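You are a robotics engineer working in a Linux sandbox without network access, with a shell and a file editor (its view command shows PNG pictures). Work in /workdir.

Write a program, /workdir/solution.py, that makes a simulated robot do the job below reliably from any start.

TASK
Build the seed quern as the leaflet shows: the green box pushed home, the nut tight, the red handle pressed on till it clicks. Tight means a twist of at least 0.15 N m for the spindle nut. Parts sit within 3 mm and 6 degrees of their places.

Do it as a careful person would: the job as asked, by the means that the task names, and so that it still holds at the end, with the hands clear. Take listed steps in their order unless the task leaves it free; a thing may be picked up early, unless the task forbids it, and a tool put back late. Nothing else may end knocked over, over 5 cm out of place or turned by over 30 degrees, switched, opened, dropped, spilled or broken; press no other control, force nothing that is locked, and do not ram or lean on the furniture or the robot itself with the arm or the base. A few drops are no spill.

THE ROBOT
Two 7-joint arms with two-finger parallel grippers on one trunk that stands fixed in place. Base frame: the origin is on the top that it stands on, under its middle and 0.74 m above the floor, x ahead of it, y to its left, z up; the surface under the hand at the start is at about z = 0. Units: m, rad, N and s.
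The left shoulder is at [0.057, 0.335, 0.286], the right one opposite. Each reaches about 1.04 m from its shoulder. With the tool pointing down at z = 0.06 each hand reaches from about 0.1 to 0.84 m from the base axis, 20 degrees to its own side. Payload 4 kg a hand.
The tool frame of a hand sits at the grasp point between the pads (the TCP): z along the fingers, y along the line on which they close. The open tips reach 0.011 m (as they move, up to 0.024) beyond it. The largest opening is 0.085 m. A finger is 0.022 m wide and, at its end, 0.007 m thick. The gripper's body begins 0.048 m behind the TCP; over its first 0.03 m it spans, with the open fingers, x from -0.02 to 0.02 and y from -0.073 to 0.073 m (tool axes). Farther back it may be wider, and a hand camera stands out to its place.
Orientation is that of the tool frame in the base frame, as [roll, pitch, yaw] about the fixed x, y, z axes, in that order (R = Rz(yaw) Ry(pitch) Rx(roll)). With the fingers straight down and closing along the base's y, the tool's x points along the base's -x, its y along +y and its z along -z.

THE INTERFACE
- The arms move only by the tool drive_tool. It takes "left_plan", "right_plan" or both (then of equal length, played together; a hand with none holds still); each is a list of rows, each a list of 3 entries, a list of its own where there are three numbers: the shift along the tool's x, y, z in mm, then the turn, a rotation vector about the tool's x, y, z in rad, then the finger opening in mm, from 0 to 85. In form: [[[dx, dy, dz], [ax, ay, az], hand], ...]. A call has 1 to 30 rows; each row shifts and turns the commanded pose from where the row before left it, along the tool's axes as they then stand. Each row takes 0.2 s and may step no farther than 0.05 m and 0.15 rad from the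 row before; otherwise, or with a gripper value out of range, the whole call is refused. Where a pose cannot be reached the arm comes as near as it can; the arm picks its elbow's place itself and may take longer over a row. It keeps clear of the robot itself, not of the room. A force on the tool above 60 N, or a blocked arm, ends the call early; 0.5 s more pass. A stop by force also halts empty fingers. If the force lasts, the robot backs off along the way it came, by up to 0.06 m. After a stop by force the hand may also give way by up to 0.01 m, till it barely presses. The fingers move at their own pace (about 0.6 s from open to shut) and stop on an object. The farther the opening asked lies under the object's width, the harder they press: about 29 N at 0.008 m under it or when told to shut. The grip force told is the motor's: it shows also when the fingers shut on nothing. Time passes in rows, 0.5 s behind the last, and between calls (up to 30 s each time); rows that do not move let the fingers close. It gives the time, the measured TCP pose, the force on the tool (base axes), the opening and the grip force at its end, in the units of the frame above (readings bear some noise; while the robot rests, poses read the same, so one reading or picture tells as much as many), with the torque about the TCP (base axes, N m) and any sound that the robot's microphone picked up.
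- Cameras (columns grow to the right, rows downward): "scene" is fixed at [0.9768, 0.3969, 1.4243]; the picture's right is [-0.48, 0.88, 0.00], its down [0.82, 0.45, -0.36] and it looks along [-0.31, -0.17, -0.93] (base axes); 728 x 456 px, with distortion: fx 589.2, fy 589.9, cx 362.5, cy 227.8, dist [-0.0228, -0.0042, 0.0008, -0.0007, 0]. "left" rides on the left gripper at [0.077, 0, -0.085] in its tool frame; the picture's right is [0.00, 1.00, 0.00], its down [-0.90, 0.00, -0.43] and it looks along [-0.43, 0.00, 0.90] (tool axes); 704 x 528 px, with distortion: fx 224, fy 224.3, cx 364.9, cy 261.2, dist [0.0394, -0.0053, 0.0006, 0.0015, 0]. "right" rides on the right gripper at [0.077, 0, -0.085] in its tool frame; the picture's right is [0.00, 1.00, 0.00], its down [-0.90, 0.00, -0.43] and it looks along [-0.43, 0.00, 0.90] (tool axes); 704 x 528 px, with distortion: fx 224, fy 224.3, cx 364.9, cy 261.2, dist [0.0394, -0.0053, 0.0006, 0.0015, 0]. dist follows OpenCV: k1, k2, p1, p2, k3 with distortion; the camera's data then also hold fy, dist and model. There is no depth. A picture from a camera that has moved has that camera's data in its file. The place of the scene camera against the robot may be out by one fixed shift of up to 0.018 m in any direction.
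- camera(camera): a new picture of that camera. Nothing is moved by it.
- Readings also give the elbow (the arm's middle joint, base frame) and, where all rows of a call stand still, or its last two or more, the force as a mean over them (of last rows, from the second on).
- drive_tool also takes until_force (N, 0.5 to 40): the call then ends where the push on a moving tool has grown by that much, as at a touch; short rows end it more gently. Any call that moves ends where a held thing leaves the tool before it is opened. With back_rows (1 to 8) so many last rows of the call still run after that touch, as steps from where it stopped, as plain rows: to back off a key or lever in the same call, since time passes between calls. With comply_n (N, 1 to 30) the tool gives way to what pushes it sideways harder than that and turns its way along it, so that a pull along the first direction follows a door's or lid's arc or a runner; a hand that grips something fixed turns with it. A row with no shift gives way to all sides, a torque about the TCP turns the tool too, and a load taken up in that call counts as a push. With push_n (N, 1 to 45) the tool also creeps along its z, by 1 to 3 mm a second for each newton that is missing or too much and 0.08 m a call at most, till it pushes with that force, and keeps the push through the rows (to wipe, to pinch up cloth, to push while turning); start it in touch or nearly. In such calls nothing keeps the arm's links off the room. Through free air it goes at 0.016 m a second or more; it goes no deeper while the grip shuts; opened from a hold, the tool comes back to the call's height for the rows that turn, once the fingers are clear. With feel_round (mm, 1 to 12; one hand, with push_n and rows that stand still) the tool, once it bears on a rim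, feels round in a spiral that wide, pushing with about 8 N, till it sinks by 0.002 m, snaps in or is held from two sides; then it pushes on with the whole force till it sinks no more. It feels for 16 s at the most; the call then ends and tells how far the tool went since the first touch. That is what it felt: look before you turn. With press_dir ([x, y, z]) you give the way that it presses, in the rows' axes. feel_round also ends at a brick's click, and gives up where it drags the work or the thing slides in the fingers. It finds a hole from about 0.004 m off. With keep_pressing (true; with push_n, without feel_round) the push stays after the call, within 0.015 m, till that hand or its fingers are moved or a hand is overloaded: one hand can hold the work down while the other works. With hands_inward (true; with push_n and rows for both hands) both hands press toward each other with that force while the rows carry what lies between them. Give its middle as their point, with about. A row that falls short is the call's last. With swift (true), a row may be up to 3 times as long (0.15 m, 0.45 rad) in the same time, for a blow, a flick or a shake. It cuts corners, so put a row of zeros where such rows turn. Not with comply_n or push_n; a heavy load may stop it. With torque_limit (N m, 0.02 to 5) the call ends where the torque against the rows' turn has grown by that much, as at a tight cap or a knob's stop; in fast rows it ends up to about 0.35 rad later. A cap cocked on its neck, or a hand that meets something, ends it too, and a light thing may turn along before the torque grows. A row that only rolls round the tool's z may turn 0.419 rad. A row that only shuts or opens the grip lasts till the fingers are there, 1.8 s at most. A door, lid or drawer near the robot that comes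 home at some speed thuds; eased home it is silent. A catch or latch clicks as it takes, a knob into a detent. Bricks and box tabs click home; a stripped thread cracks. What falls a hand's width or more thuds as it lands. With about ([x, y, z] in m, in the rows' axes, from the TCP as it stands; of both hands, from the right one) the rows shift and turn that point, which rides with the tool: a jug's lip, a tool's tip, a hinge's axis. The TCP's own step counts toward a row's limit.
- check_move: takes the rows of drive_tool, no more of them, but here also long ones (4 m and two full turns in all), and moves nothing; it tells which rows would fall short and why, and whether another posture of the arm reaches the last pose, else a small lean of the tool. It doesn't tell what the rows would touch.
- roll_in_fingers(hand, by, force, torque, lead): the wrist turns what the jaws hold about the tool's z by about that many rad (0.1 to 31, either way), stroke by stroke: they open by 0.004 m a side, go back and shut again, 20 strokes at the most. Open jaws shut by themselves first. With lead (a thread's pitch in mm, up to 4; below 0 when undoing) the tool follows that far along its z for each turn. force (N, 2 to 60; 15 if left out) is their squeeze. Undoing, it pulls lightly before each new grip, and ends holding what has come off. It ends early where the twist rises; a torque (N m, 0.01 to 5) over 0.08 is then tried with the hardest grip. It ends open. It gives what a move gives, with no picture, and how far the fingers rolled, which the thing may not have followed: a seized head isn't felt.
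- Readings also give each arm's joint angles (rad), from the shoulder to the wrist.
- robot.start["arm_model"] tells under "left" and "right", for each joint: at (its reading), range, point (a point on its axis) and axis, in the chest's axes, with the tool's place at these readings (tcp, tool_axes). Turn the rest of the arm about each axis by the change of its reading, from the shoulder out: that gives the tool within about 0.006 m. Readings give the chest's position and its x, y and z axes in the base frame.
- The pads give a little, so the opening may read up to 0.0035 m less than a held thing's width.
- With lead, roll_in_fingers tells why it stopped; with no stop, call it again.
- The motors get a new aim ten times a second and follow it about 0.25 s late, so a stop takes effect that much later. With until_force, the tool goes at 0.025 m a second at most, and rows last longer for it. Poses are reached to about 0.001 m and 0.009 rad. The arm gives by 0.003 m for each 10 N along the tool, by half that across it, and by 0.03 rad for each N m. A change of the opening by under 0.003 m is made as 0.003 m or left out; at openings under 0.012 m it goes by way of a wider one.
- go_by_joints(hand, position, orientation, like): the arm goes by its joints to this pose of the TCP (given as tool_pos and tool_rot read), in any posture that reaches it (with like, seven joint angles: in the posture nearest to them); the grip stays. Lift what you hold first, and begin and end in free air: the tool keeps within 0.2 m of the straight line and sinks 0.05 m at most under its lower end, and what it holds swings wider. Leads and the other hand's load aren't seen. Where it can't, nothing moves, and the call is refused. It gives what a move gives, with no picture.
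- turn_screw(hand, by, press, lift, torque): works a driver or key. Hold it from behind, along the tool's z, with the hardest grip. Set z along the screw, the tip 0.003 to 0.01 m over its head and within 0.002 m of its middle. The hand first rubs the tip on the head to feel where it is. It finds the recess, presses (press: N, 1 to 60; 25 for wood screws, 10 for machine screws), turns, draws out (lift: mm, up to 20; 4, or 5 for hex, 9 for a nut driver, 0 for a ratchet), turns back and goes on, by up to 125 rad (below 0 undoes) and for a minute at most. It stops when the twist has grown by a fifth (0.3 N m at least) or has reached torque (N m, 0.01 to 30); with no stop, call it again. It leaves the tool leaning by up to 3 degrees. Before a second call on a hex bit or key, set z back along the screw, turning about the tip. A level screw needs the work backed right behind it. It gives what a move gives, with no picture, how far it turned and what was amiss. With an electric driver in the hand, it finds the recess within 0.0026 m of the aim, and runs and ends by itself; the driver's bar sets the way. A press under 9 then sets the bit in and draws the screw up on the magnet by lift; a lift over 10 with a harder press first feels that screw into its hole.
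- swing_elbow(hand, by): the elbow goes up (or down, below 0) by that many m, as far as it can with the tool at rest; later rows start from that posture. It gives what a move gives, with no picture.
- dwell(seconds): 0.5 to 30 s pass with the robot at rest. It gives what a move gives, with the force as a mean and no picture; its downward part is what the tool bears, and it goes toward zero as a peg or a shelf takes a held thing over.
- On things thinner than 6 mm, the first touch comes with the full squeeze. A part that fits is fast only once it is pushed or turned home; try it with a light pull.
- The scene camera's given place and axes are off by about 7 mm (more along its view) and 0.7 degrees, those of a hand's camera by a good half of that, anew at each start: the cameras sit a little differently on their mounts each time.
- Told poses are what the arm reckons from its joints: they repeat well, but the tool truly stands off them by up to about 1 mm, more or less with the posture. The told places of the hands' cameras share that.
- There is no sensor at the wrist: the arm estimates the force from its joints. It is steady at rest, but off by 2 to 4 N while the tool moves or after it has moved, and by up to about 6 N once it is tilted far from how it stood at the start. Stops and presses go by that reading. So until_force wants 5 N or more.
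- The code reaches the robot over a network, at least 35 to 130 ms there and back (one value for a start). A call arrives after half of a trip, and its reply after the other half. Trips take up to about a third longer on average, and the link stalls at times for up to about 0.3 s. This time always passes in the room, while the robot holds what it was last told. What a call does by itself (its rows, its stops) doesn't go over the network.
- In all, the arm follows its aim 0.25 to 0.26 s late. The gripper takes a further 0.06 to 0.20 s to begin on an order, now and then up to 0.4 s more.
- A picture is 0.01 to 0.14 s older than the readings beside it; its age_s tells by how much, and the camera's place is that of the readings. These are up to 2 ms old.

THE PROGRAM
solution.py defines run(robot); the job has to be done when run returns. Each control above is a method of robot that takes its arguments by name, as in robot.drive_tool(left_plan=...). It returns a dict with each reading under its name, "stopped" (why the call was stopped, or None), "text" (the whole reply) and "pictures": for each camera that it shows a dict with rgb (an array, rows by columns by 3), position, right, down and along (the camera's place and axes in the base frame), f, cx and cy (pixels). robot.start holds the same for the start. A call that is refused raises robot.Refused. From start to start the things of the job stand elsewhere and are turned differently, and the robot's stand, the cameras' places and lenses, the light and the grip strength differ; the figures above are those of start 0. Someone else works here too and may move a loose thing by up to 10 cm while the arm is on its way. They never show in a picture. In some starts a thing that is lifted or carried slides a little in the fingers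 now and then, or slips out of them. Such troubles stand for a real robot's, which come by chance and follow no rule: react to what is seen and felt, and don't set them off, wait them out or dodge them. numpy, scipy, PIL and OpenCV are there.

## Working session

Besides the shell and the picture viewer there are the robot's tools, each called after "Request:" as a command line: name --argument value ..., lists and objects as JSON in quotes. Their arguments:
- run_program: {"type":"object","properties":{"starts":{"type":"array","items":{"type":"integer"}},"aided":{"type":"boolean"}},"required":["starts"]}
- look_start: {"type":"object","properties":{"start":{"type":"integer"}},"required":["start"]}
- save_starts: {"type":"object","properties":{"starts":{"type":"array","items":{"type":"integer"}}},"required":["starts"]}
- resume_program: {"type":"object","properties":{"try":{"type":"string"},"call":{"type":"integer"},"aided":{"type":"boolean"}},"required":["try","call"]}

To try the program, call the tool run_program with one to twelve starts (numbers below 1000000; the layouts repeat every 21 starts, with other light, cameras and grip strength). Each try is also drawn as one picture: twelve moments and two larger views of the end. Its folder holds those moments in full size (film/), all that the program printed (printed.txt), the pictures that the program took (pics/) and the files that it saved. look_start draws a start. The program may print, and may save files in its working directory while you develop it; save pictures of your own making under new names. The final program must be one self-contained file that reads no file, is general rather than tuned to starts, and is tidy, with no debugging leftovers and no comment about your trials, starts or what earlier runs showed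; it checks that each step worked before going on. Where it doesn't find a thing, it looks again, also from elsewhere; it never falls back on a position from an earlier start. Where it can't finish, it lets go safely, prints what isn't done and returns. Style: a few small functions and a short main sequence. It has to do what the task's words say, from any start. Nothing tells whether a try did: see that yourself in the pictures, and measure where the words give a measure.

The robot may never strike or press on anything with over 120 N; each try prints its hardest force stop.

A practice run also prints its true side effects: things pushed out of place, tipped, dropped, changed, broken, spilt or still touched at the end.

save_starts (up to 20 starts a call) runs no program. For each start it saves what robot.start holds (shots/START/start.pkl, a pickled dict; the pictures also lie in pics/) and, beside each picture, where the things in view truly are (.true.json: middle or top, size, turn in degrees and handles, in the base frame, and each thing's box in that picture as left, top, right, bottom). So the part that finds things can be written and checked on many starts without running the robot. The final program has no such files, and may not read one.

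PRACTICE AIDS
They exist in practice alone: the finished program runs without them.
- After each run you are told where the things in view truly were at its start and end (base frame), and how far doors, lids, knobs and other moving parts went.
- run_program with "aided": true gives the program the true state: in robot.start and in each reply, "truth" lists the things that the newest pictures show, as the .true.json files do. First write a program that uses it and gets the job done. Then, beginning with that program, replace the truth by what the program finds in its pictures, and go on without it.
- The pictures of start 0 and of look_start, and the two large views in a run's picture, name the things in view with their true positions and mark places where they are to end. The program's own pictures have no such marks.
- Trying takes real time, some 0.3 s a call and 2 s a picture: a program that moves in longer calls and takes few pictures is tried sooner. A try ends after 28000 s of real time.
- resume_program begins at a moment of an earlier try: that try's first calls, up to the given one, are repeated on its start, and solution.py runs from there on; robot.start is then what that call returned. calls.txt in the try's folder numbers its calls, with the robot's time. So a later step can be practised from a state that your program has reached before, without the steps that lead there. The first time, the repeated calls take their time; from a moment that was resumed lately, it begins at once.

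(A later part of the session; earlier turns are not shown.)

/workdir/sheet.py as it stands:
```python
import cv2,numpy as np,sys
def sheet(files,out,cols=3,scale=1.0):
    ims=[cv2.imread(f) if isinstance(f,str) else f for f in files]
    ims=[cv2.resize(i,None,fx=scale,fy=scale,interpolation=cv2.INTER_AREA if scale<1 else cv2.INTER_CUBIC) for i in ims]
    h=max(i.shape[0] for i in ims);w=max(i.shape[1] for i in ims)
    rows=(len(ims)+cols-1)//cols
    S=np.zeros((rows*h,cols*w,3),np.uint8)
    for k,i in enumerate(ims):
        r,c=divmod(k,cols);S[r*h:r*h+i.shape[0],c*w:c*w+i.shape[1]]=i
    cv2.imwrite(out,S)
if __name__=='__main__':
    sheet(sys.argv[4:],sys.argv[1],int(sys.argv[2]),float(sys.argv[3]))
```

```bash
cd /workdir; python3 sheet.py v/s2.png 3 0.9 shots/{9,10,11,12,13,14,15,16,17,18,19,20}/pics/000_scene.png
python3 - <<'E'
import pickle,json
for i in list(range(21))+[21,22,23,24]:
    T={}
    t=json.load(open(f'shots/{i}/pics/000_scene.true.json'))['things']
    s=pickle.load(open(f'shots/{i}/start.pkl','rb'))
    print(i, s['left_tool_pos'], s['right_tool_pos'], s['chest position'])
    print('   ',' | '.join(f"{x['name'].split()[-1][:4] if 'stone' not in x['name'] else x['name'][:3]} {x['centre'][0]:.3f},{x['centre'][1]:.3f},{x['centre'][2]:.3f} y{x['yaw']:.0f}"+(f" T{x['tilt']}" if x['tilt'] else '') for x in t))
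E
```

```text
0 [0.4116, 0.204, 0.3443] [0.4317, -0.1589, 0.3261] [-0.0002, 0.0001, 0.2856]
    base 0.483,0.117,0.026 y89 | pill 0.579,-0.281,0.045 y-55 | pill 0.495,-0.262,0.045 y1 | pill 0.679,-0.066,0.045 y-71 | pill 0.644,-0.280,0.045 y98 | box 0.470,0.266,0.026 y89 | deck 0.482,-0.125,0.047 y156 | bed 0.376,0.472,0.036 y-136 | run 0.562,0.447,0.027 y105 | hopp 0.634,0.275,0.031 y-32 | nut 0.649,0.016,0.016 y32 | hand 0.370,0.143,0.018 y63 T90 | boar 0.517,0.114,0.011 y89 | leaf 0.188,0.022,0.133 y93
1 [0.4379, 0.1387, 0.343] [0.478, -0.2585, 0.3032] [-0.0001, -0.0, 0.2857]
    base 0.497,-0.009,0.026 y91 | pill 0.624,-0.044,0.045 y-145 | pill 0.681,-0.383,0.045 y-10 | pill 0.627,-0.087,0.045 y80 | pill 0.601,-0.326,0.045 y-142 | box 0.457,0.150,0.026 y91 | deck 0.450,-0.295,0.047 y90 | bed 0.393,0.299,0.036 y3 | run 0.570,0.369,0.027 y-41 | hopp 0.636,0.196,0.031 y-140 | nut 0.678,-0.058,0.016 y-134 | hand 0.623,0.122,0.018 y-80 T90 | leaf 0.203,0.042,0.133 y93 | boar 0.517,-0.008,0.011 y91
2 [0.4521, 0.0812, 0.2848] [0.4578, -0.2932, 0.3032] [0.0002, 0.0002, 0.2856]
    base 0.490,0.014,0.026 y90 | pill 0.475,-0.348,0.045 y20 | pill 0.378,-0.092,0.045 y-127 | pill 0.614,-0.398,0.045 y3 | pill 0.536,-0.360,0.045 y-177 | box 0.435,0.199,0.026 y-133 | deck 0.457,-0.221,0.047 y90 | bed 0.417,0.359,0.036 y165 | run 0.563,0.389,0.027 y93 | hopp 0.614,0.180,0.031 y90 | nut 0.685,-0.141,0.014 y-180 T37 | hand 0.381,-0.042,0.018 y96 T90 | boar 0.510,0.014,0.011 y90 | leaf 0.194,0.028,0.133 y93
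3 [0.4565, 0.0551, 0.3635] [0.4692, -0.2747, 0.3421] [-0.0001, -0.0001, 0.2858]
    base 0.467,-0.028,0.026 y-178 | pill 0.690,-0.317,0.036 y66 | pill 0.586,-0.402,0.045 y-45 | pill 0.707,-0.379,0.012 y-66 T96 | pill 0.481,-0.416,0.045 y-36 | box 0.450,0.106,0.026 y90 | deck 0.490,-0.243,0.047 y94 | bed 0.432,0.273,0.036 y-91 | run 0.586,0.273,0.027 y-86 | hopp 0.688,0.113,0.029 y18 T16 | nut 0.655,-0.087,0.016 y100 | hand 0.576,0.131,0.018 y130 T90 | boar 0.508,-0.053,0.011 y90 | leaf 0.187,-0.031,0.133 y93
4 [0.4459, 0.1126, 0.3169] [0.3766, -0.2644, 0.3552] [-0.0001, 0.0001, 0.2858]
    base 0.489,-0.061,0.026 y90 | pill 0.689,-0.231,0.036 y99 | pill 0.689,-0.067,0.036 y143 | pill 0.673,-0.184,0.045 y-168 | pill 0.578,-0.413,0.045 y-4 | box 0.451,0.099,0.026 y90 | deck 0.455,-0.296,0.047 y90 | bed 0.428,0.315,0.036 y-99 | run 0.589,0.267,0.027 y-71 | hopp 0.593,0.138,0.031 y104 | nut 0.595,-0.220,0.016 y-168 | hand 0.623,-0.053,0.018 y-104 T90 | leaf 0.195,0.021,0.133 y93 | boar 0.509,-0.061,0.011 y90
5 [0.4403, 0.1327, 0.2828] [0.4248, -0.1763, 0.2587] [-0.0001, 0.0001, 0.2859]
    base 0.487,0.014,0.026 y-5 | pill 0.683,-0.216,0.036 y-27 | pill 0.649,-0.076,0.045 y-178 | pill 0.571,-0.195,0.023 y-95 T83 | pill 0.664,-0.018,0.045 y-72 | box 0.421,0.179,0.026 y-88 | deck 0.449,-0.253,0.047 y-173 | bed 0.379,0.356,0.036 y102 | run 0.570,0.408,0.027 y-160 | hopp 0.610,0.273,0.031 y-25 | nut 0.682,0.043,0.014 y81 T34 | hand 0.634,0.192,0.018 y178 T90 | boar 0.508,0.034,0.011 y89 | leaf 0.190,0.036,0.133 y87
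6 [0.4542, 0.0729, 0.3626] [0.5228, -0.3806, 0.2633] [-0.0002, -0.0001, 0.2858]
    base 0.500,-0.062,0.026 y89 | pill 0.660,-0.020,0.045 y-132 | pill 0.609,-0.249,0.045 y-78 | pill 0.537,-0.387,0.045 y-160 | pill 0.552,-0.333,0.045 y-90 | box 0.466,0.099,0.026 y89 | deck 0.411,-0.370,0.047 y-180 | bed 0.429,0.237,0.036 y-125 | run 0.583,0.250,0.027 y91 | hopp 0.628,0.101,0.031 y89 | nut 0.457,-0.202,0.016 y-167 | hand 0.690,-0.063,0.018 y60 T90 | boar 0.520,-0.062,0.011 y89 | leaf 0.189,-0.032,0.133 y87
7 [0.5388, 0.0696, 0.3186] [0.5037, -0.4256, 0.3048] [0.0001, -0.0001, 0.2858]
    base 0.452,-0.007,0.026 y89 | pill 0.325,0.033,0.045 y-94 | pill 0.614,0.031,0.045 y77 | pill 0.588,-0.475,0.011 y170 T90 | pill 0.636,-0.407,0.045 y-91 | box 0.417,0.154,0.026 y89 | deck 0.435,-0.277,0.047 y133 | bed 0.357,0.359,0.036 y24 | run 0.512,0.324,0.027 y103 | hopp 0.610,0.148,0.031 y-156 | nut 0.310,-0.025,0.016 y-81 | hand 0.627,-0.025,0.018 y-152 T90 | boar 0.472,-0.007,0.011 y89 | leaf 0.164,0.045,0.133 y91
8 [0.4151, 0.1967, 0.3337] [0.467, -0.2779, 0.3124] [-0.0, -0.0001, 0.2858]
    base 0.455,0.056,0.026 y89 | pill 0.611,-0.063,0.045 y19 | pill 0.334,-0.021,0.045 y-177 | pill 0.524,-0.280,0.045 y-155 | pill 0.637,-0.251,0.045 y-129 | box 0.421,0.216,0.026 y89 | deck 0.373,-0.169,0.047 y90 | bed 0.378,0.364,0.036 y99 | run 0.540,0.334,0.027 y89 | hopp 0.583,0.218,0.031 y89 | nut 0.632,-0.356,0.016 y30 | hand 0.326,0.275,0.018 y152 T90 | boar 0.475,0.055,0.011 y89 | leaf 0.171,-0.018,0.133 y89
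9 [0.4317, 0.1588, 0.3378] [0.4166, -0.1945, 0.3261] [0.0001, -0.0001, 0.2858]
    base 0.465,0.034,0.026 y23 | pill 0.639,-0.359,0.045 y143 | pill 0.690,-0.116,0.036 y-13 | pill 0.569,-0.365,0.045 y159 | pill 0.587,-0.228,0.045 y-178 | box 0.453,0.205,0.026 y90 | deck 0.455,-0.190,0.047 y90 | bed 0.391,0.332,0.036 y-94 | run 0.591,0.383,0.027 y95 | hopp 0.615,0.210,0.031 y90 | nut 0.684,-0.010,0.014 y163 T38 | hand 0.628,0.012,0.018 y41 T90 | boar 0.510,0.045,0.011 y90 | leaf 0.189,0.010,0.133 y83
10 [0.4529, 0.0784, 0.3181] [0.5088, -0.3607, 0.3191] [-0.0001, -0.0002, 0.2859]
    base 0.492,-0.019,0.026 y89 | pill 0.526,-0.374,0.045 y-13 | pill 0.686,-0.293,0.036 y-83 | pill 0.456,-0.374,0.045 y-4 | pill 0.635,-0.415,0.045 y56 | box 0.456,0.142,0.026 y89 | deck 0.486,-0.260,0.047 y-1 | bed 0.419,0.262,0.036 y89 | run 0.568,0.332,0.027 y19 | hopp 0.681,0.195,0.031 y140 | nut 0.678,0.031,0.016 y-74 | hand 0.676,0.107,0.018 y-59 T90 | boar 0.511,-0.019,0.011 y89 | leaf 0.209,-0.017,0.133 y93
11 [0.435, 0.1496, 0.3556] [0.5237, -0.2749, 0.2631] [0.0, -0.0, 0.2859]
    base 0.490,0.032,0.026 y89 | pill 0.681,-0.329,0.036 y-141 | pill 0.668,-0.004,0.045 y73 | pill 0.591,-0.243,0.045 y-108 | pill 0.604,-0.175,0.045 y-146 | box 0.473,0.192,0.026 y102 | deck 0.451,-0.202,0.047 y89 | bed 0.400,0.361,0.036 y142 | run 0.586,0.373,0.027 y27 | hopp 0.674,0.179,0.031 y81 | nut 0.662,-0.232,0.016 y105 | hand 0.677,0.101,0.018 y67 T90 | boar 0.510,0.032,0.011 y89 | leaf 0.182,-0.013,0.133 y93
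12 [0.5013, 0.2098, 0.2939] [0.4987, -0.3352, 0.2438] [0.0001, 0.0, 0.2858]
    base 0.468,0.052,0.026 y46 | pill 0.595,-0.013,0.045 y-76 | pill 0.320,-0.341,0.045 y81 | pill 0.284,-0.284,0.045 y144 | pill 0.377,-0.123,0.045 y130 | box 0.553,0.193,0.026 y46 | deck 0.238,-0.083,0.047 y41 | bed 0.608,0.338,0.036 y62 | run 0.705,0.223,0.027 y44 | hopp 0.798,0.129,0.031 y-69 | nut 0.277,0.062,0.016 y41 | hand 0.365,0.107,0.018 y36 T90 | boar 0.482,0.038,0.011 y46 | leaf 0.227,0.253,0.133 y48
13 [0.4539, 0.0727, 0.3618] [0.4217, -0.3424, 0.3027] [-0.0001, -0.0001, 0.2859]
    base 0.490,-0.055,0.026 y90 | pill 0.561,-0.436,0.045 y76 | pill 0.355,-0.153,0.045 y-119 | pill 0.667,-0.176,0.045 y-123 | pill 0.583,-0.270,0.045 y106 | box 0.453,0.105,0.026 y90 | deck 0.409,-0.372,0.047 y1 | bed 0.371,0.313,0.036 y18 | run 0.554,0.259,0.027 y-1 | hopp 0.671,0.030,0.031 y-22 | nut 0.622,-0.094,0.016 y-132 | hand 0.377,0.030,0.018 y-117 T90 | boar 0.510,-0.055,0.011 y90 | leaf 0.178,-0.023,0.133 y83
14 [0.4163, 0.1962, 0.3307] [0.414, -0.2007, 0.3585] [-0.0, 0.0002, 0.2859]
    base 0.486,0.047,0.026 y90 | pill 0.547,-0.172,0.045 y-67 | pill 0.381,-0.088,0.045 y8 | pill 0.440,-0.147,0.045 y137 | pill 0.657,-0.249,0.045 y-176 | box 0.450,0.207,0.026 y90 | deck 0.491,-0.293,0.047 y7 | bed 0.404,0.391,0.036 y-133 | run 0.567,0.327,0.027 y90 | hopp 0.690,0.228,0.028 y-25 T14 | nut 0.671,0.139,0.016 y108 | hand 0.652,0.370,0.018 y64 T90 | boar 0.506,0.047,0.011 y90 | leaf 0.181,-0.020,0.133 y93
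15 [0.4146, 0.1986, 0.3096] [0.435, -0.1491, 0.3044] [-0.0001, -0.0, 0.286]
    base 0.484,0.034,0.026 y90 | pill 0.685,0.216,0.036 y175 | pill 0.666,-0.107,0.045 y2 | pill 0.686,0.062,0.036 y-94 | pill 0.669,-0.340,0.045 y-35 | box 0.447,0.194,0.026 y90 | deck 0.450,-0.201,0.047 y90 | bed 0.417,0.342,0.036 y-127 | run 0.592,0.313,0.027 y-13 | hopp 0.609,0.200,0.031 y90 | nut 0.533,-0.328,0.016 y82 | hand 0.625,0.019,0.018 y-117 T90 | leaf 0.181,0.054,0.133 y95 | boar 0.504,0.034,0.011 y90
16 [0.4582, 0.0414, 0.3626] [0.4508, -0.4367, 0.2725] [0.0001, -0.0001, 0.2858]
    base 0.490,-0.053,0.026 y90 | pill 0.664,-0.234,0.045 y112 | pill 0.686,-0.385,0.036 y101 | pill 0.597,-0.462,0.045 y-48 | pill 0.402,-0.179,0.045 y128 | box 0.455,0.108,0.026 y90 | deck 0.459,-0.394,0.047 y5 | bed 0.409,0.248,0.036 y164 | run 0.565,0.311,0.027 y124 | hopp 0.694,0.066,0.028 y-66 T15 | nut 0.626,-0.050,0.016 y57 | hand 0.664,0.201,0.018 y102 T90 | boar 0.510,-0.053,0.011 y90 | leaf 0.191,0.018,0.133 y81
17 [0.4201, 0.1874, 0.3345] [0.4074, -0.2136, 0.3562] [-0.0002, -0.0, 0.2859]
    base 0.513,0.018,0.026 y-91 | pill 0.570,-0.157,0.045 y142 | pill 0.592,-0.215,0.045 y75 | pill 0.685,-0.024,0.036 y-138 | pill 0.669,-0.412,0.011 y4 T90 | box 0.450,0.212,0.026 y90 | deck 0.450,-0.234,0.047 y-98 | bed 0.393,0.355,0.036 y-148 | run 0.577,0.419,0.027 y39 | hopp 0.599,0.205,0.031 y71 | nut 0.672,-0.069,0.016 y-173 | hand 0.364,0.088,0.018 y169 T90 | leaf 0.194,0.039,0.133 y86 | boar 0.508,0.052,0.011 y90
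18 [0.3727, 0.2688, 0.3497] [0.4346, -0.1505, 0.3339] [-0.0001, 0.0001, 0.2857]
    base 0.440,0.095,0.026 y90 | pill 0.601,0.054,0.045 y22 | pill 0.637,-0.100,0.036 y-4 | pill 0.587,0.103,0.045 y-104 | pill 0.542,-0.072,0.045 y125 | box 0.376,0.246,0.026 y90 | deck 0.392,-0.242,0.047 y110 | bed 0.337,0.403,0.036 y130 | run 0.544,0.432,0.027 y-177 | hopp 0.615,0.272,0.031 y-139 | nut 0.317,0.135,0.016 y126 | hand 0.617,0.196,0.018 y-136 T90 | leaf 0.166,0.015,0.133 y89 | boar 0.460,0.095,0.011 y90
19 [0.5403, 0.0611, 0.2851] [0.4582, -0.2925, 0.2894] [-0.0001, -0.0002, 0.2859]
    base 0.496,-0.051,0.026 y89 | pill 0.690,-0.385,0.036 y-40 | pill 0.649,-0.457,0.045 y66 | pill 0.394,-0.177,0.045 y8 | pill 0.588,-0.247,0.045 y-56 | box 0.462,0.110,0.026 y89 | deck 0.444,-0.380,0.047 y-109 | bed 0.396,0.269,0.036 y12 | run 0.585,0.316,0.027 y113 | hopp 0.655,0.110,0.031 y-46 | nut 0.677,-0.139,0.016 y-59 | hand 0.677,-0.052,0.018 y48 T90 | boar 0.516,-0.051,0.011 y89 | leaf 0.196,-0.037,0.133 y83
20 [0.44, 0.1323, 0.3287] [0.499, -0.2164, 0.2714] [0.0, -0.0, 0.2858]
    base 0.477,0.035,0.026 y92 | pill 0.608,-0.045,0.020 y-147 T90 | pill 0.674,-0.312,0.045 y-31 | pill 0.569,-0.269,0.020 y-91 T90 | pill 0.558,-0.359,0.045 y12 | box 0.453,0.205,0.026 y90 | deck 0.423,-0.273,0.047 y-173 | bed 0.366,0.377,0.036 y-7 | run 0.530,0.380,0.027 y31 | hopp 0.629,0.208,0.031 y56 | nut 0.351,-0.019,0.016 y-94 | hand 0.601,-0.144,0.018 y-179 T90 | boar 0.510,0.045,0.011 y90 | leaf 0.195,0.034,0.133 y89
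21 [0.4087, 0.2119, 0.2715] [0.4314, -0.1593, 0.2673] [0.0, 0.0, 0.2859]
    base 0.483,0.117,0.026 y89 | pill 0.579,-0.281,0.045 y-55 | pill 0.495,-0.262,0.045 y1 | pill 0.679,-0.066,0.045 y-71 | pill 0.644,-0.280,0.045 y98 | box 0.470,0.266,0.026 y89 | deck 0.482,-0.125,0.047 y156 | bed 0.376,0.472,0.036 y-136 | run 0.562,0.447,0.027 y105 | hopp 0.634,0.275,0.031 y-32 | nut 0.649,0.016,0.016 y32 | hand 0.370,0.142,0.018 y63 T90 | boar 0.517,0.114,0.011 y89 | leaf 0.188,0.022,0.133 y93
22 [0.4361, 0.1459, 0.296] [0.4095, -0.2083, 0.3468] [-0.0002, -0.0002, 0.2859]
    base 0.497,-0.009,0.026 y91 | pill 0.624,-0.044,0.045 y-145 | pill 0.681,-0.383,0.045 y-10 | pill 0.627,-0.087,0.045 y80 | pill 0.601,-0.326,0.045 y-142 | box 0.457,0.150,0.026 y91 | deck 0.450,-0.295,0.047 y90 | bed 0.393,0.299,0.036 y3 | run 0.570,0.369,0.027 y-41 | hopp 0.636,0.196,0.031 y-140 | nut 0.678,-0.058,0.016 y-134 | hand 0.623,0.122,0.018 y-80 T90 | leaf 0.203,0.042,0.133 y93 | boar 0.517,-0.008,0.011 y91
23 [0.4531, 0.0773, 0.3561] [0.4325, -0.3295, 0.2811] [-0.0001, 0.0001, 0.2856]
    base 0.490,0.014,0.026 y90 | pill 0.475,-0.348,0.045 y20 | pill 0.378,-0.092,0.045 y-127 | pill 0.614,-0.398,0.045 y3 | pill 0.536,-0.360,0.045 y-177 | box 0.435,0.199,0.026 y-133 | deck 0.457,-0.221,0.047 y90 | bed 0.417,0.359,0.036 y165 | run 0.563,0.389,0.027 y93 | hopp 0.614,0.180,0.031 y90 | nut 0.685,-0.141,0.014 y-180 T37 | hand 0.381,-0.042,0.018 y96 T90 | boar 0.510,0.014,0.011 y90 | leaf 0.194,0.028,0.133 y93
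24 [0.4435, 0.1212, 0.2785] [0.4769, -0.261, 0.2789] [0.0, -0.0, 0.2859]
    base 0.467,-0.028,0.026 y-178 | pill 0.690,-0.317,0.036 y66 | pill 0.586,-0.402,0.045 y-45 | pill 0.707,-0.379,0.012 y-66 T96 | pill 0.481,-0.416,0.045 y-36 | box 0.450,0.106,0.026 y90 | deck 0.490,-0.243,0.047 y94 | bed 0.432,0.273,0.036 y-91 | run 0.586,0.273,0.027 y-86 | hopp 0.688,0.113,0.029 y18 T16 | nut 0.655,-0.087,0.016 y100 | hand 0.576,0.131,0.018 y130 T90 | boar 0.508,-0.053,0.011 y90 | leaf 0.187,-0.031,0.133 y93
```

View /workdir/v/s2.png

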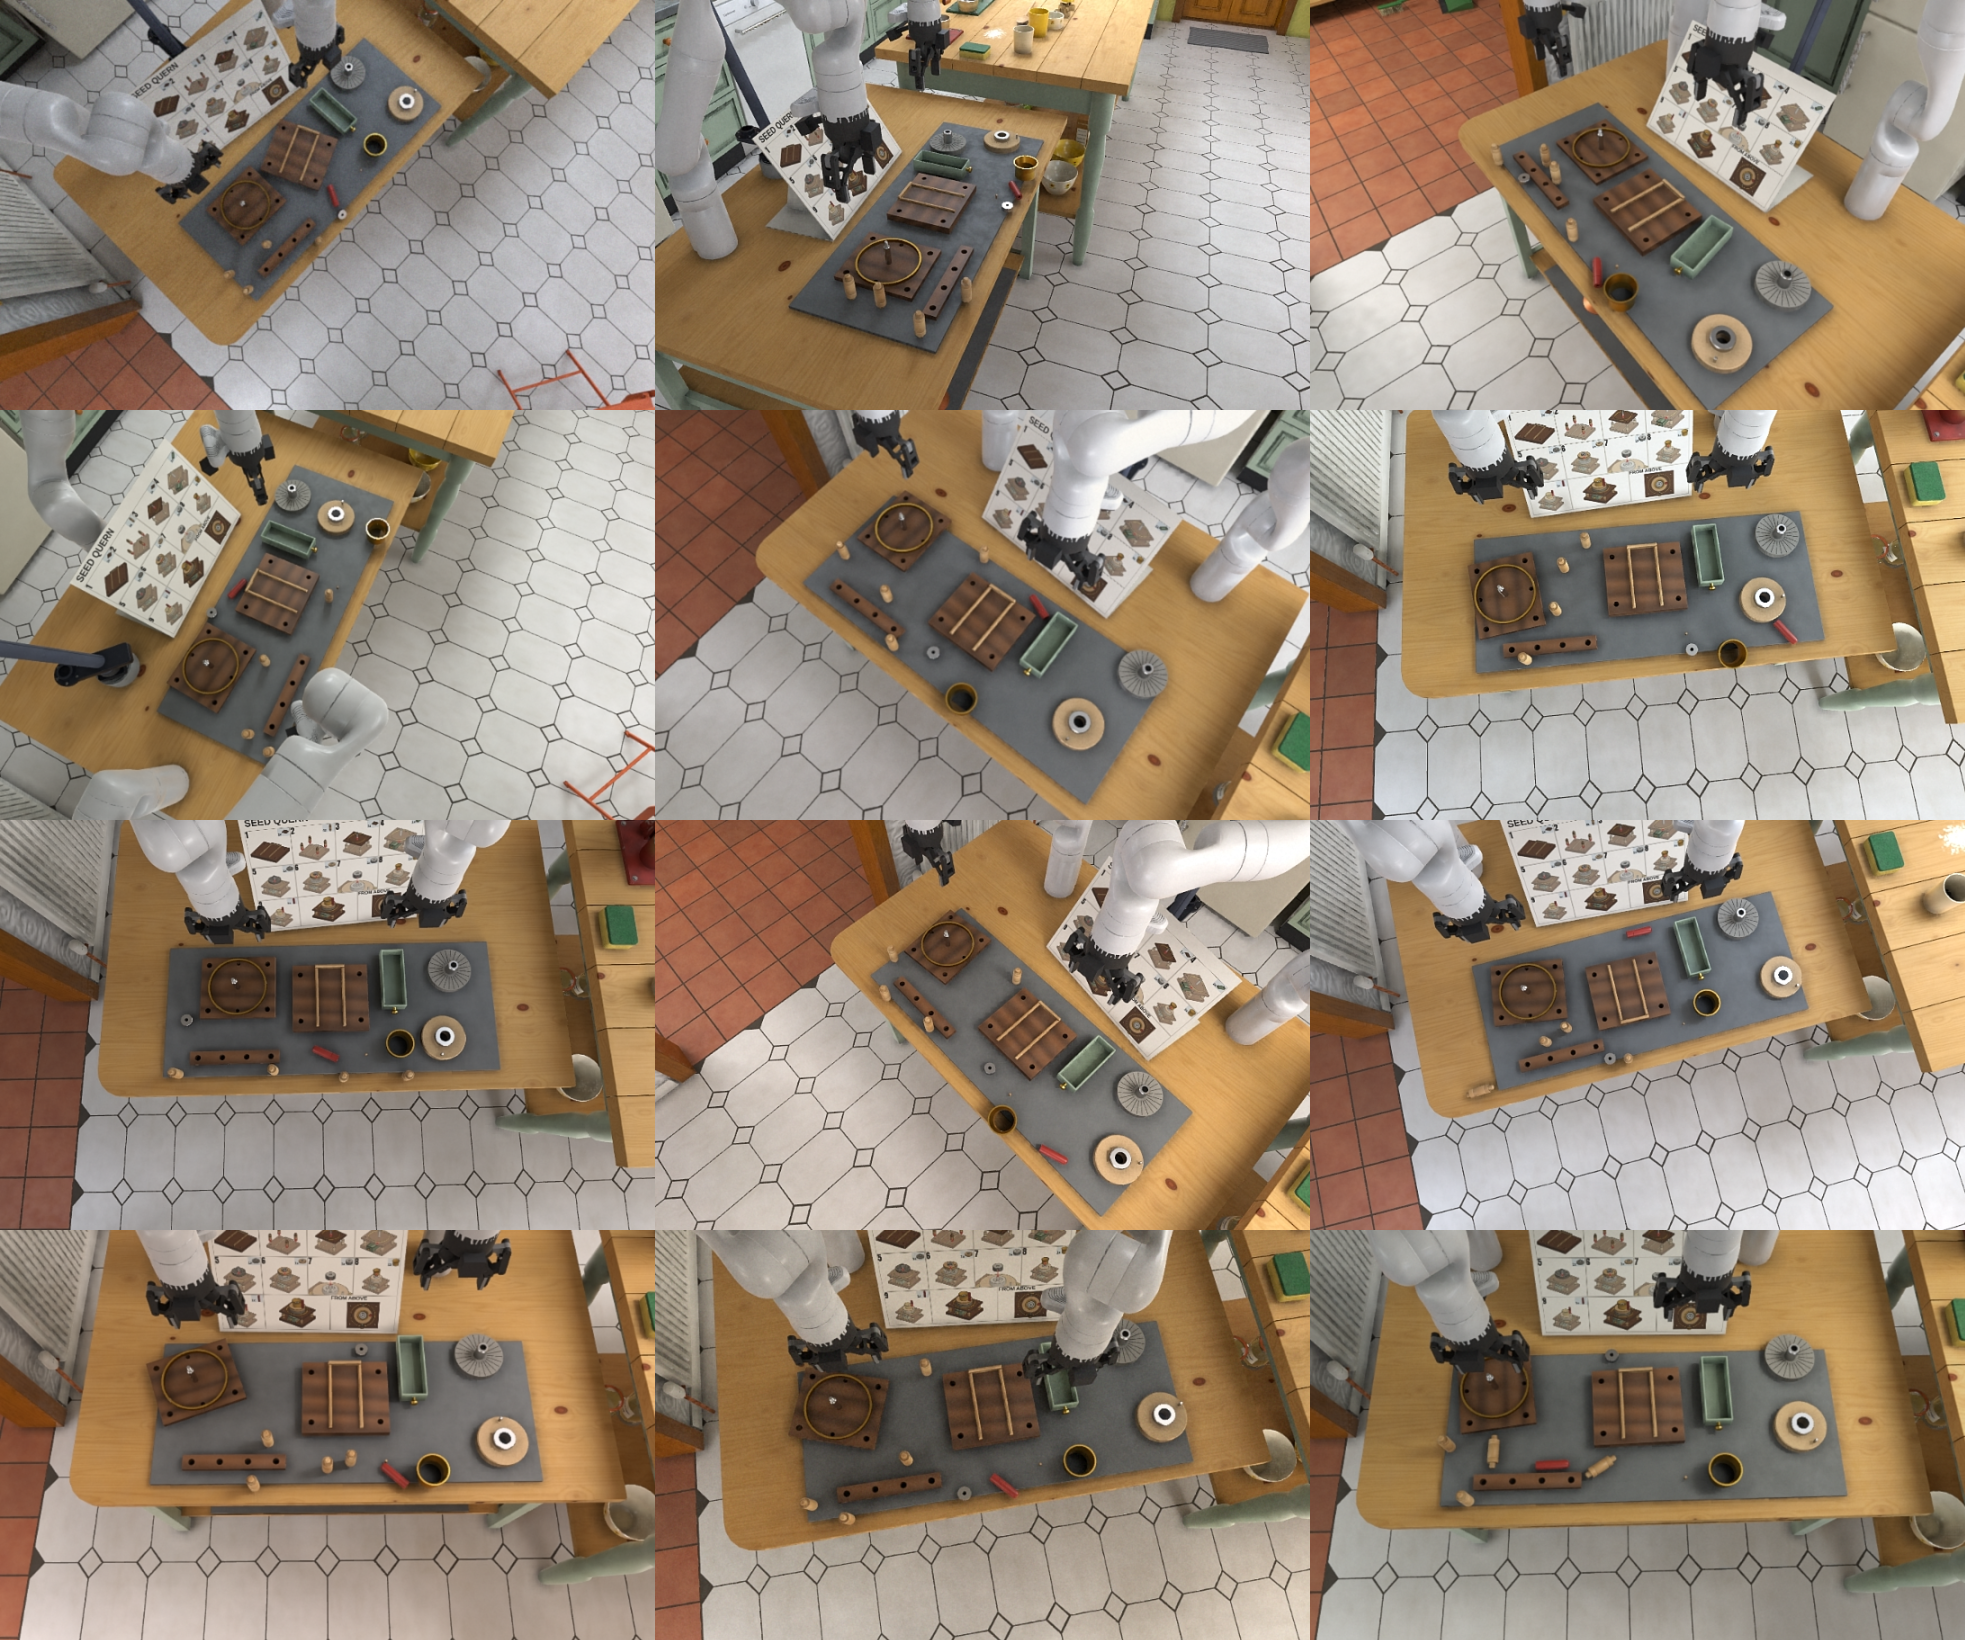

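```bash
cd /workdir; cat > xlib.py <<'E'
import numpy as np, cv2, pickle, time
from scipy.spatial.transform import Rotation as Rot
def Rz(a): return Rot.from_euler('z',a).as_matrix()
def Ry(a): return Rot.from_euler('y',a).as_matrix()
def Rx(a): return Rot.from_euler('x',a).as_matrix()
DOWN=np.diag([-1.,1,-1])
class Arm:
    def __init__(s,robot,side):
        s.robot=robot;s.side=side;s.take(robot.start);s.gap=85
    def take(s,r):
        s.r=r;k=s.side
        s.p=np.array(r[k+'_tool_pos']);s.R=Rot.from_euler('xyz',r[k+'_tool_rot']).as_matrix()
        s.F=np.array(r[k+'_ft_force']);s.M=np.array(r[k+'_moment']);s.w=r[k+'_finger_gap'];s.q=np.array(r[k+'_joint angles'])
        return r
    def rows(s,p,R,step=0.045,turn=0.14):
        rv=Rot.from_matrix(s.R.T@R).as_rotvec();d=np.array(p)-s.p
        n=max(1,int(np.ceil(max(np.linalg.norm(d)/step,np.linalg.norm(rv)/turn))))
        out=[];Rc=s.R
        for i in range(n):
            out.append([list(Rc.T@d/n*1000),list(rv/n),s.gap]);Rc=Rc@Rot.from_rotvec(rv/n).as_matrix()
        return out
    def drive(s,rows,**k):
        return s.take(s.robot.drive_tool(**{s.side+'_plan':[[[float(x) for x in a],[float(x) for x in b],float(c)] for a,b,c in rows]},**k))
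    def go(s,p,R=None,step=0.045,**k):
        R=s.R if R is None else R
        rows=s.rows(p,R,step)
        for i in range(0,len(rows),30): r=s.drive(rows[i:i+30],**k)
        return r
    def grip(s,g):
        s.gap=g;return s.drive([[[0,0,0],[0,0,0],g]])
    def st(s,tag=''):
        print(tag,s.side,'t',s.r['t'],'p',np.round(s.p*1000,1),'F',s.F,'M',s.M,'w',s.w,'gf',s.r[s.side+'_grasp_force'],'stop',s.r['stopped'])
E
cat > main.py <<'E'
def run(robot):
    L=Arm(robot,'left');R=Arm(robot,'right')
    R.go([0.45,-0.35,0.33])
    for y in (0.13,0.02,-0.09):
      for (x,z) in ((0.36,0.26),(0.39,0.16)):
        r=L.go([x,y,z],Ry(np.radians(65))@DOWN); L.st()
        print(list(r.keys()), list(r['pictures'].keys()))
        r=robot.camera(camera='left')
    print(r['text'])
E
cat xlib.py main.py > solution.py
```

```text
(no output)
```

Request:
run_program --starts '[0]' --aided true

```text
start 0: the program ran to its end; ended at 11 s after 13 calls; force stops 0; side effects: none; picture: runs/003_start0/film.png
truly, at the start (base frame, m): quern base middle [0.483, 0.117, 0.026], turned 89.0 degrees; pillar middle [0.579, -0.281, 0.045], turned -55.0 degrees; pillar middle [0.495, -0.262, 0.045], turned 1.0 degrees; pillar middle [0.679, -0.066, 0.045], turned -71.0 degrees; pillar middle [0.644, -0.28, 0.045], turned 98.0 degrees; meal scoop box middle [0.47, 0.266, 0.026], turned 89.0 degrees; quern deck middle [0.482, -0.125, 0.047], turned 156.0 degrees; bed stone middle [0.376, 0.472, 0.036], turned -136.0 degrees; runner stone middle [0.562, 0.447, 0.027], turned 105.0 degrees; hopper middle [0.634, 0.275, 0.031], turned -32.0 degrees; spindle nut middle [0.649, 0.016, 0.016], turned 32.0 degrees; turning handle middle [0.37, 0.143, 0.018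], turned 63.0 degrees; seed quern parts board middle [0.517, 0.114, 0.011], turned 89.0 degrees; seed quern leaflet middle [0.188, 0.022, 0.133], turned 93.0 degrees
truly, at the end (base frame, m): quern base middle [0.483, 0.117, 0.026], turned 89.0 degrees; pillar middle [0.579, -0.281, 0.045], turned -55.0 degrees; pillar middle [0.495, -0.262, 0.045], turned 1.0 degrees; pillar middle [0.679, -0.066, 0.045], turned -71.0 degrees; pillar middle [0.644, -0.28, 0.045], turned 98.0 degrees; meal scoop box middle [0.47, 0.266, 0.026], turned 89.0 degrees; quern deck middle [0.482, -0.125, 0.047], turned 156.0 degrees; bed stone middle [0.376, 0.472, 0.036], turned -136.0 degrees; runner stone middle [0.562, 0.447, 0.027], turned 105.0 degrees; hopper middle [0.634, 0.275, 0.031], turned -32.0 degrees; spindle nut middle [0.649, 0.016, 0.016], turned 32.0 degrees; turning handle middle [0.37, 0.143, 0.018], turned 63.0 degrees; seed quern leaflet middle [0.188, 0.022, 0.133], turned 93.0 degrees; seed quern parts board middle [0.517, 0.114, 0.011], turned 89.0 degrees
inger_gap', 'right_grasp_force', 'right_joint angles', 'right_elbow', "left joints allow a turn about the tool's z of", 'chest position', 'chest axes', 'truth', 'pictures'] []
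 left t 7.3 p [360.7  69.1 260.4] F [1.5 0.4 0.1] M [-0.55  0.18 -0.23] w 0.0851 gf 0.0 stop None
['stopped', 'text', 't', 'left_tool_pos', 'left_tool_rot', 'left_ft_force', 'left_moment', 'left_finger_gap', 'left_grasp_force', 'left_joint angles', 'left_elbow', 'left hand out of reach, approached as far as the arm can', 'right_tool_pos', 'right_tool_rot', 'right_ft_force', 'right_moment', 'right_finger_gap', 'right_grasp_force', 'right_joint angles', 'right_elbow', "left joints allow a turn about the tool's z of", 'chest position', 'chest axes', 'truth', 'pictures'] []
 left t 8.8 p [382.   36.9 194.6] F [ 1.1 -1.2  0.1] M [-0.3   0.07 -0.39] w 0.0851 gf 0.1 stop None
['stopped', 'text', 't', 'left_tool_pos', 'left_tool_rot', 'left_ft_force', 'left_moment', 'left_finger_gap', 'left_grasp_force', 'left_joint angles', 'left_elbow', 'left hand out of reach, approached as far as the arm can', 'right_tool_pos', 'right_tool_rot', 'right_ft_force', 'right_moment', 'right_finger_gap', 'right_grasp_force', 'right_joint angles', 'right_elbow', "left joints allow a turn about the tool's z of", 'chest position', 'chest axes', 'truth', 'pictures'] []
 left t 9.8 p [381.8  25.9 200.7] F [ 1.8 -0.6 -0.9] M [-0.27  0.25 -0.33] w 0.0851 gf 0.0 stop None
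['stopped', 'text', 't', 'left_tool_pos', 'left_tool_rot', 'left_ft_force', 'left_moment', 'left_finger_gap', 'left_grasp_force', 'left_joint angles', 'left_elbow', 'left hand out of reach, approached as far as the arm can', 'right_tool_pos', 'right_tool_rot', 'right_ft_force', 'right_moment', 'right_finger_gap', 'right_grasp_force', 'right_joint angles', 'right_elbow', "left joints allow a turn about the tool's z of", 'chest position', 'chest axes', 'truth', 'pictures'] []
 left t 11.0 p [382.9  16.5 197.1] F [-0.3 -1.   0.4] M [-0.3  -0.01 -0.43] w 0.0851 gf 0.1 stop None
['stopped', 'text', 't', 'left_tool_pos', 'left_tool_rot', 'left_ft_force', 'left_moment', 'left_finger_gap', 'left_grasp_force', 'left_joint angles', 'left_elbow', 'left hand out of reach, approached as far as the arm can', 'right_tool_pos', 'right_tool_rot', 'right_ft_force', 'right_moment', 'right_finger_gap', 'right_grasp_force', 'right_joint angles', 'right_elbow', "left joints allow a turn about the tool's z of", 'chest position', 'chest axes', 'truth', 'pictures'] []
taken
```

```bash
cd /workdir; ls runs/003_start0 runs/003_start0/pics; cat runs/003_start0/calls.txt | cut -c1-250; cut -c1-200 runs/003_start0/printed.txt | grep ' t '; python3 sheet.py v/a.png 2 1.4 runs/003_start0/pics/*left.png
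```

```text
runs/003_start0:
calls.txt
film
film.png
pics
printed.txt
solution.py

runs/003_start0/pics:
000_left.json
000_left.png
000_right.json
000_right.png
000_scene.json
000_scene.png
004_left.json
004_left.png
006_left.json
006_left.png
008_left.json
008_left.png
010_left.json
010_left.png
012_left.json
012_left.png
015_left.json
015_left.png
1 1.8 s drive_tool
2 5.1 s drive_tool
3 5.2 s camera
4 6.1 s drive_tool
5 6.2 s camera
6 7.3 s drive_tool
7 7.5 s camera
8 8.8 s drive_tool
9 9.0 s camera
10 9.8 s drive_tool
11 10.2 s camera
12 11.0 s drive_tool
13 11.2 s camera
 left t 5.1 p [359.6 129.8 259.9] F [ 0.3 -2.2  0.4] M [-0.33  0.06 -0.54] w 0.0851 gf 0.1 stop None
 left t 6.1 p [359.7 129.9 260.2] F [ 0.3 -2.1  0.4] M [-0.34  0.05 -0.53] w 0.0851 gf 0.1 stop None
 left t 7.3 p [360.7  69.1 260.4] F [1.5 0.4 0.1] M [-0.55  0.18 -0.23] w 0.0851 gf 0.0 stop None
 left t 8.8 p [382.   36.9 194.6] F [ 1.1 -1.2  0.1] M [-0.3   0.07 -0.39] w 0.0851 gf 0.1 stop None
 left t 9.8 p [381.8  25.9 200.7] F [ 1.8 -0.6 -0.9] M [-0.27  0.25 -0.33] w 0.0851 gf 0.0 stop None
 left t 11.0 p [382.9  16.5 197.1] F [-0.3 -1.   0.4] M [-0.3  -0.01 -0.43] w 0.0851 gf 0.1 stop None
```

```bash
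cd /workdir; python3 sheet.py v/a.png 2 1.4 runs/003_start0/pics/0{04,08,10,15}_left.png
```

```text
(no output)
```

View /workdir/v/a.png

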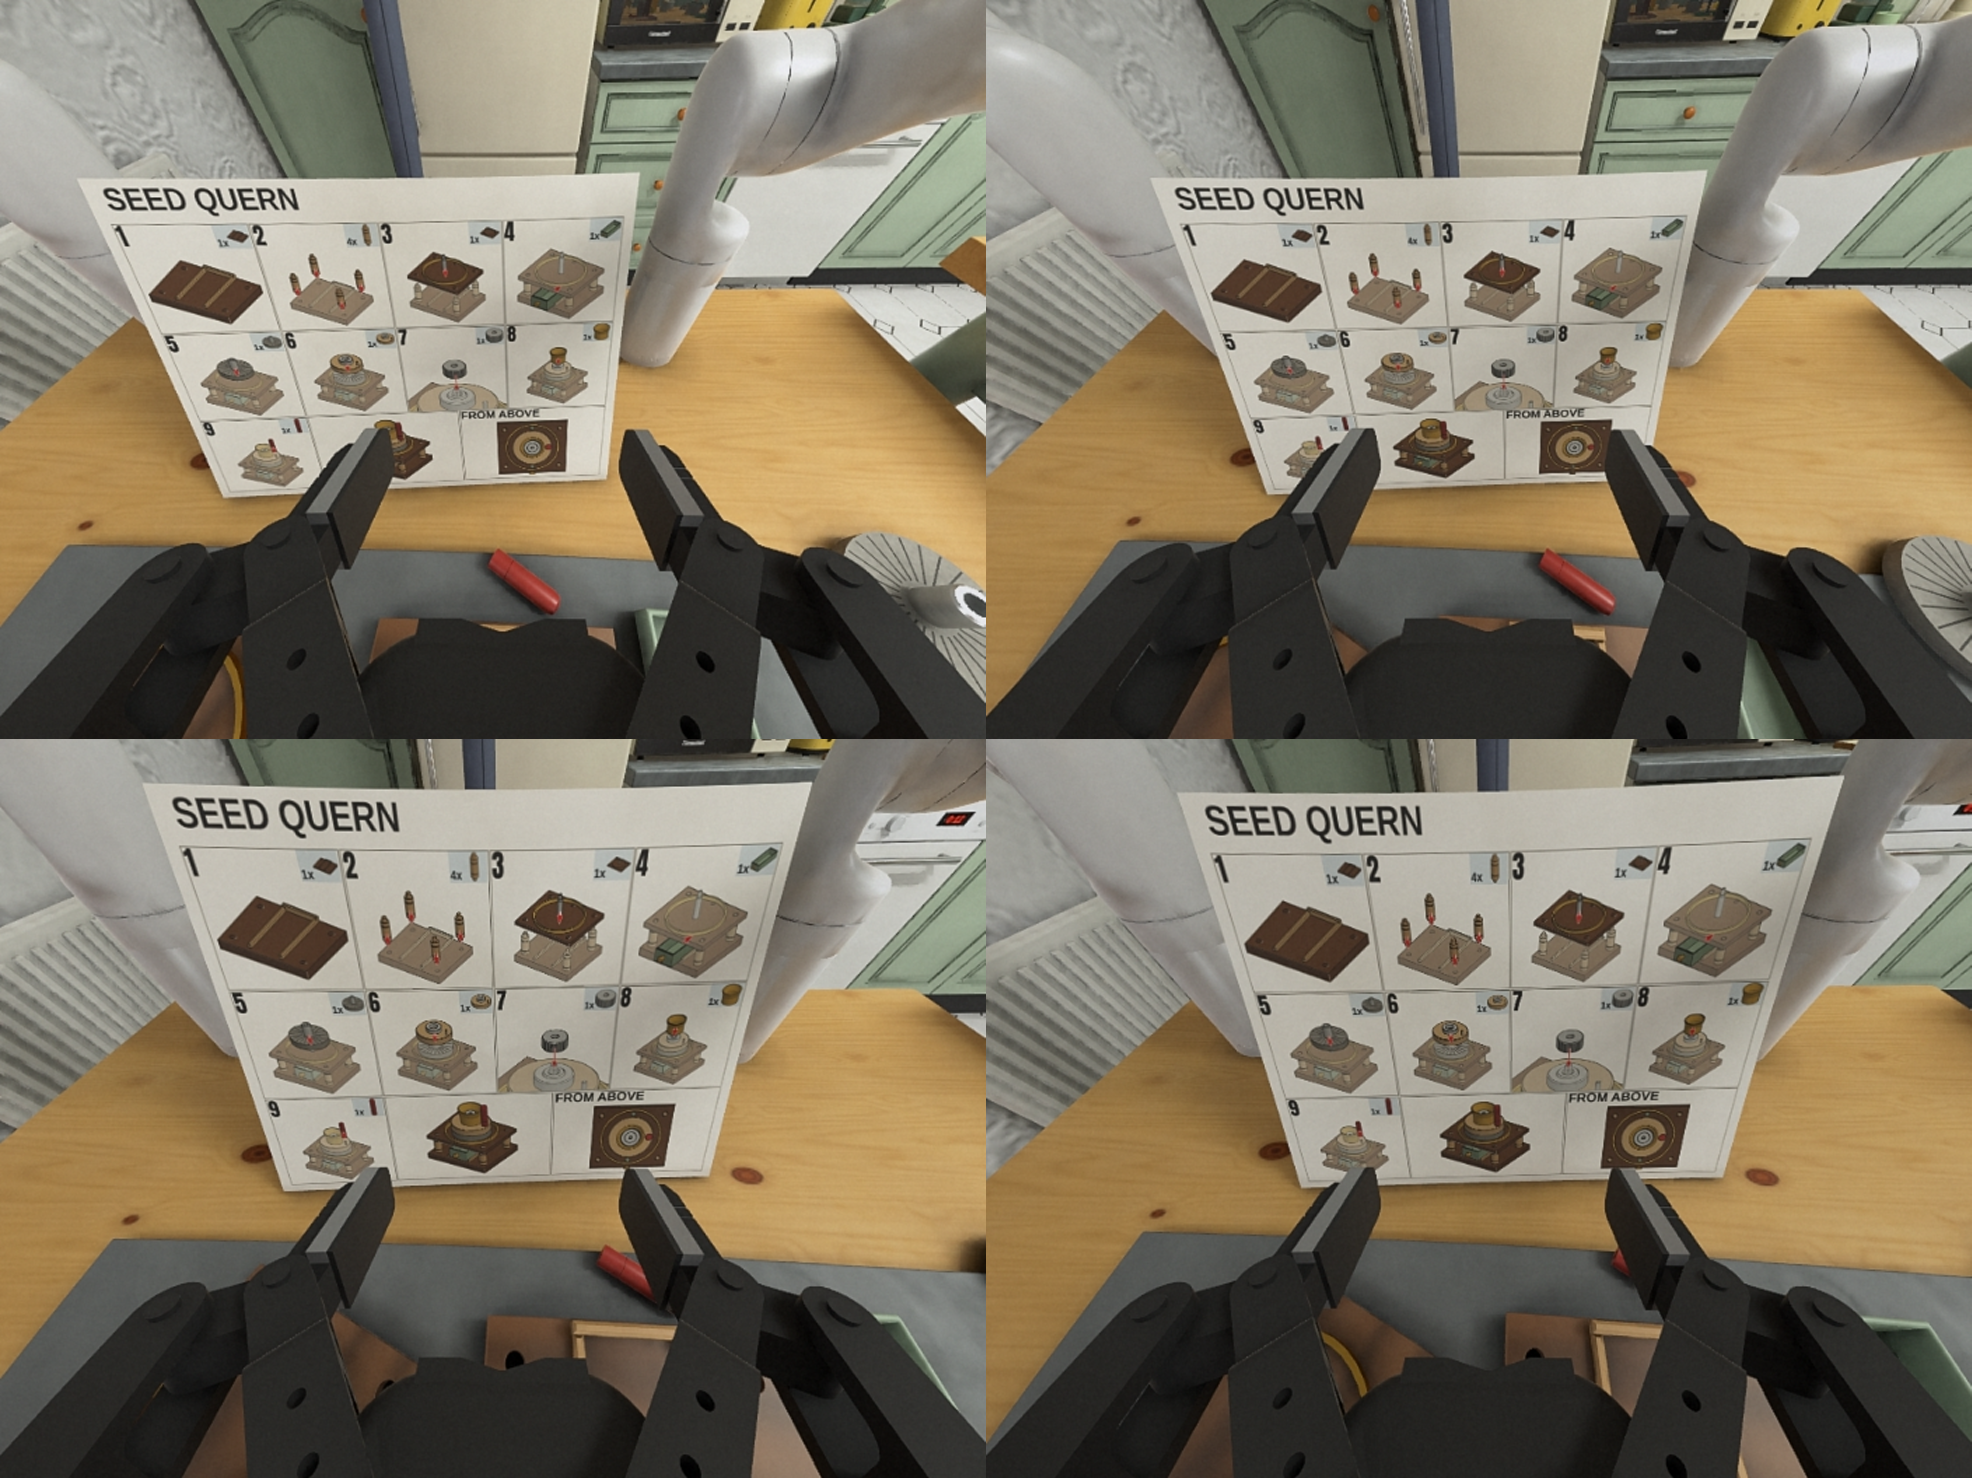

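```bash
cd /workdir; cat > main.py <<'E'
CP=np.array([0.077,0,-0.085])
def run(robot):
    L=Arm(robot,'left');R=Arm(robot,'right')
    T={}
    for t in robot.start['truth']: T.setdefault(t['name'],[]).append(t)
    def shot(A,p,yaw,tilt=0,tag=''):
        Rt=Rz(np.radians(yaw))@Ry(np.radians(tilt))@DOWN
        if np.linalg.norm(A.p[:2]-p[:2])>0.08 and A.p[2]<0.15: A.go([A.p[0],A.p[1],0.15]); A.go([p[0],p[1],max(0.15,p[2])],Rt)
        A.go(p,Rt); 
        robot.dwell(seconds=0.5)
        r=robot.camera(camera=A.side); A.st(tag)
    def around(A,name,z,yaws=(0,90,-90),k=0,off=0.02):
        c=np.array(T[name][k]['centre'])
        for y in yaws:
            d=Rz(np.radians(y))@[off,0,0]
            shot(A,np.array([c[0]+d[0],c[1]+d[1],z]),y,0,name)
    R.go([0.45,-0.4,0.3])
    around(L,'bed stone',0.085,(0,-90,-170))
    around(L,'runner stone',0.07,(-170,-90,0))
    around(L,'hopper',0.075,(0,-90,-170))
    around(L,'meal scoop box',0.075,(-170,-90,0))
    around(L,'quern base',0.10,(0,-90,-170))
    L.go([0.45,0.2,0.2]);L.go([0.45,0.4,0.3],DOWN)
    around(R,'quern deck',0.11,(0,90,170))
    around(R,'spindle nut',0.045,(170,90,0))
    around(R,'pillar',0.10,(0,90,170),k=0,off=0.0)
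    around(R,'turning handle',0.05,(170,90,0),k=0,off=0.0)
    print(robot.start['truth'])
E
cat xlib.py main.py > solution.py
```

```text
(no output)
```

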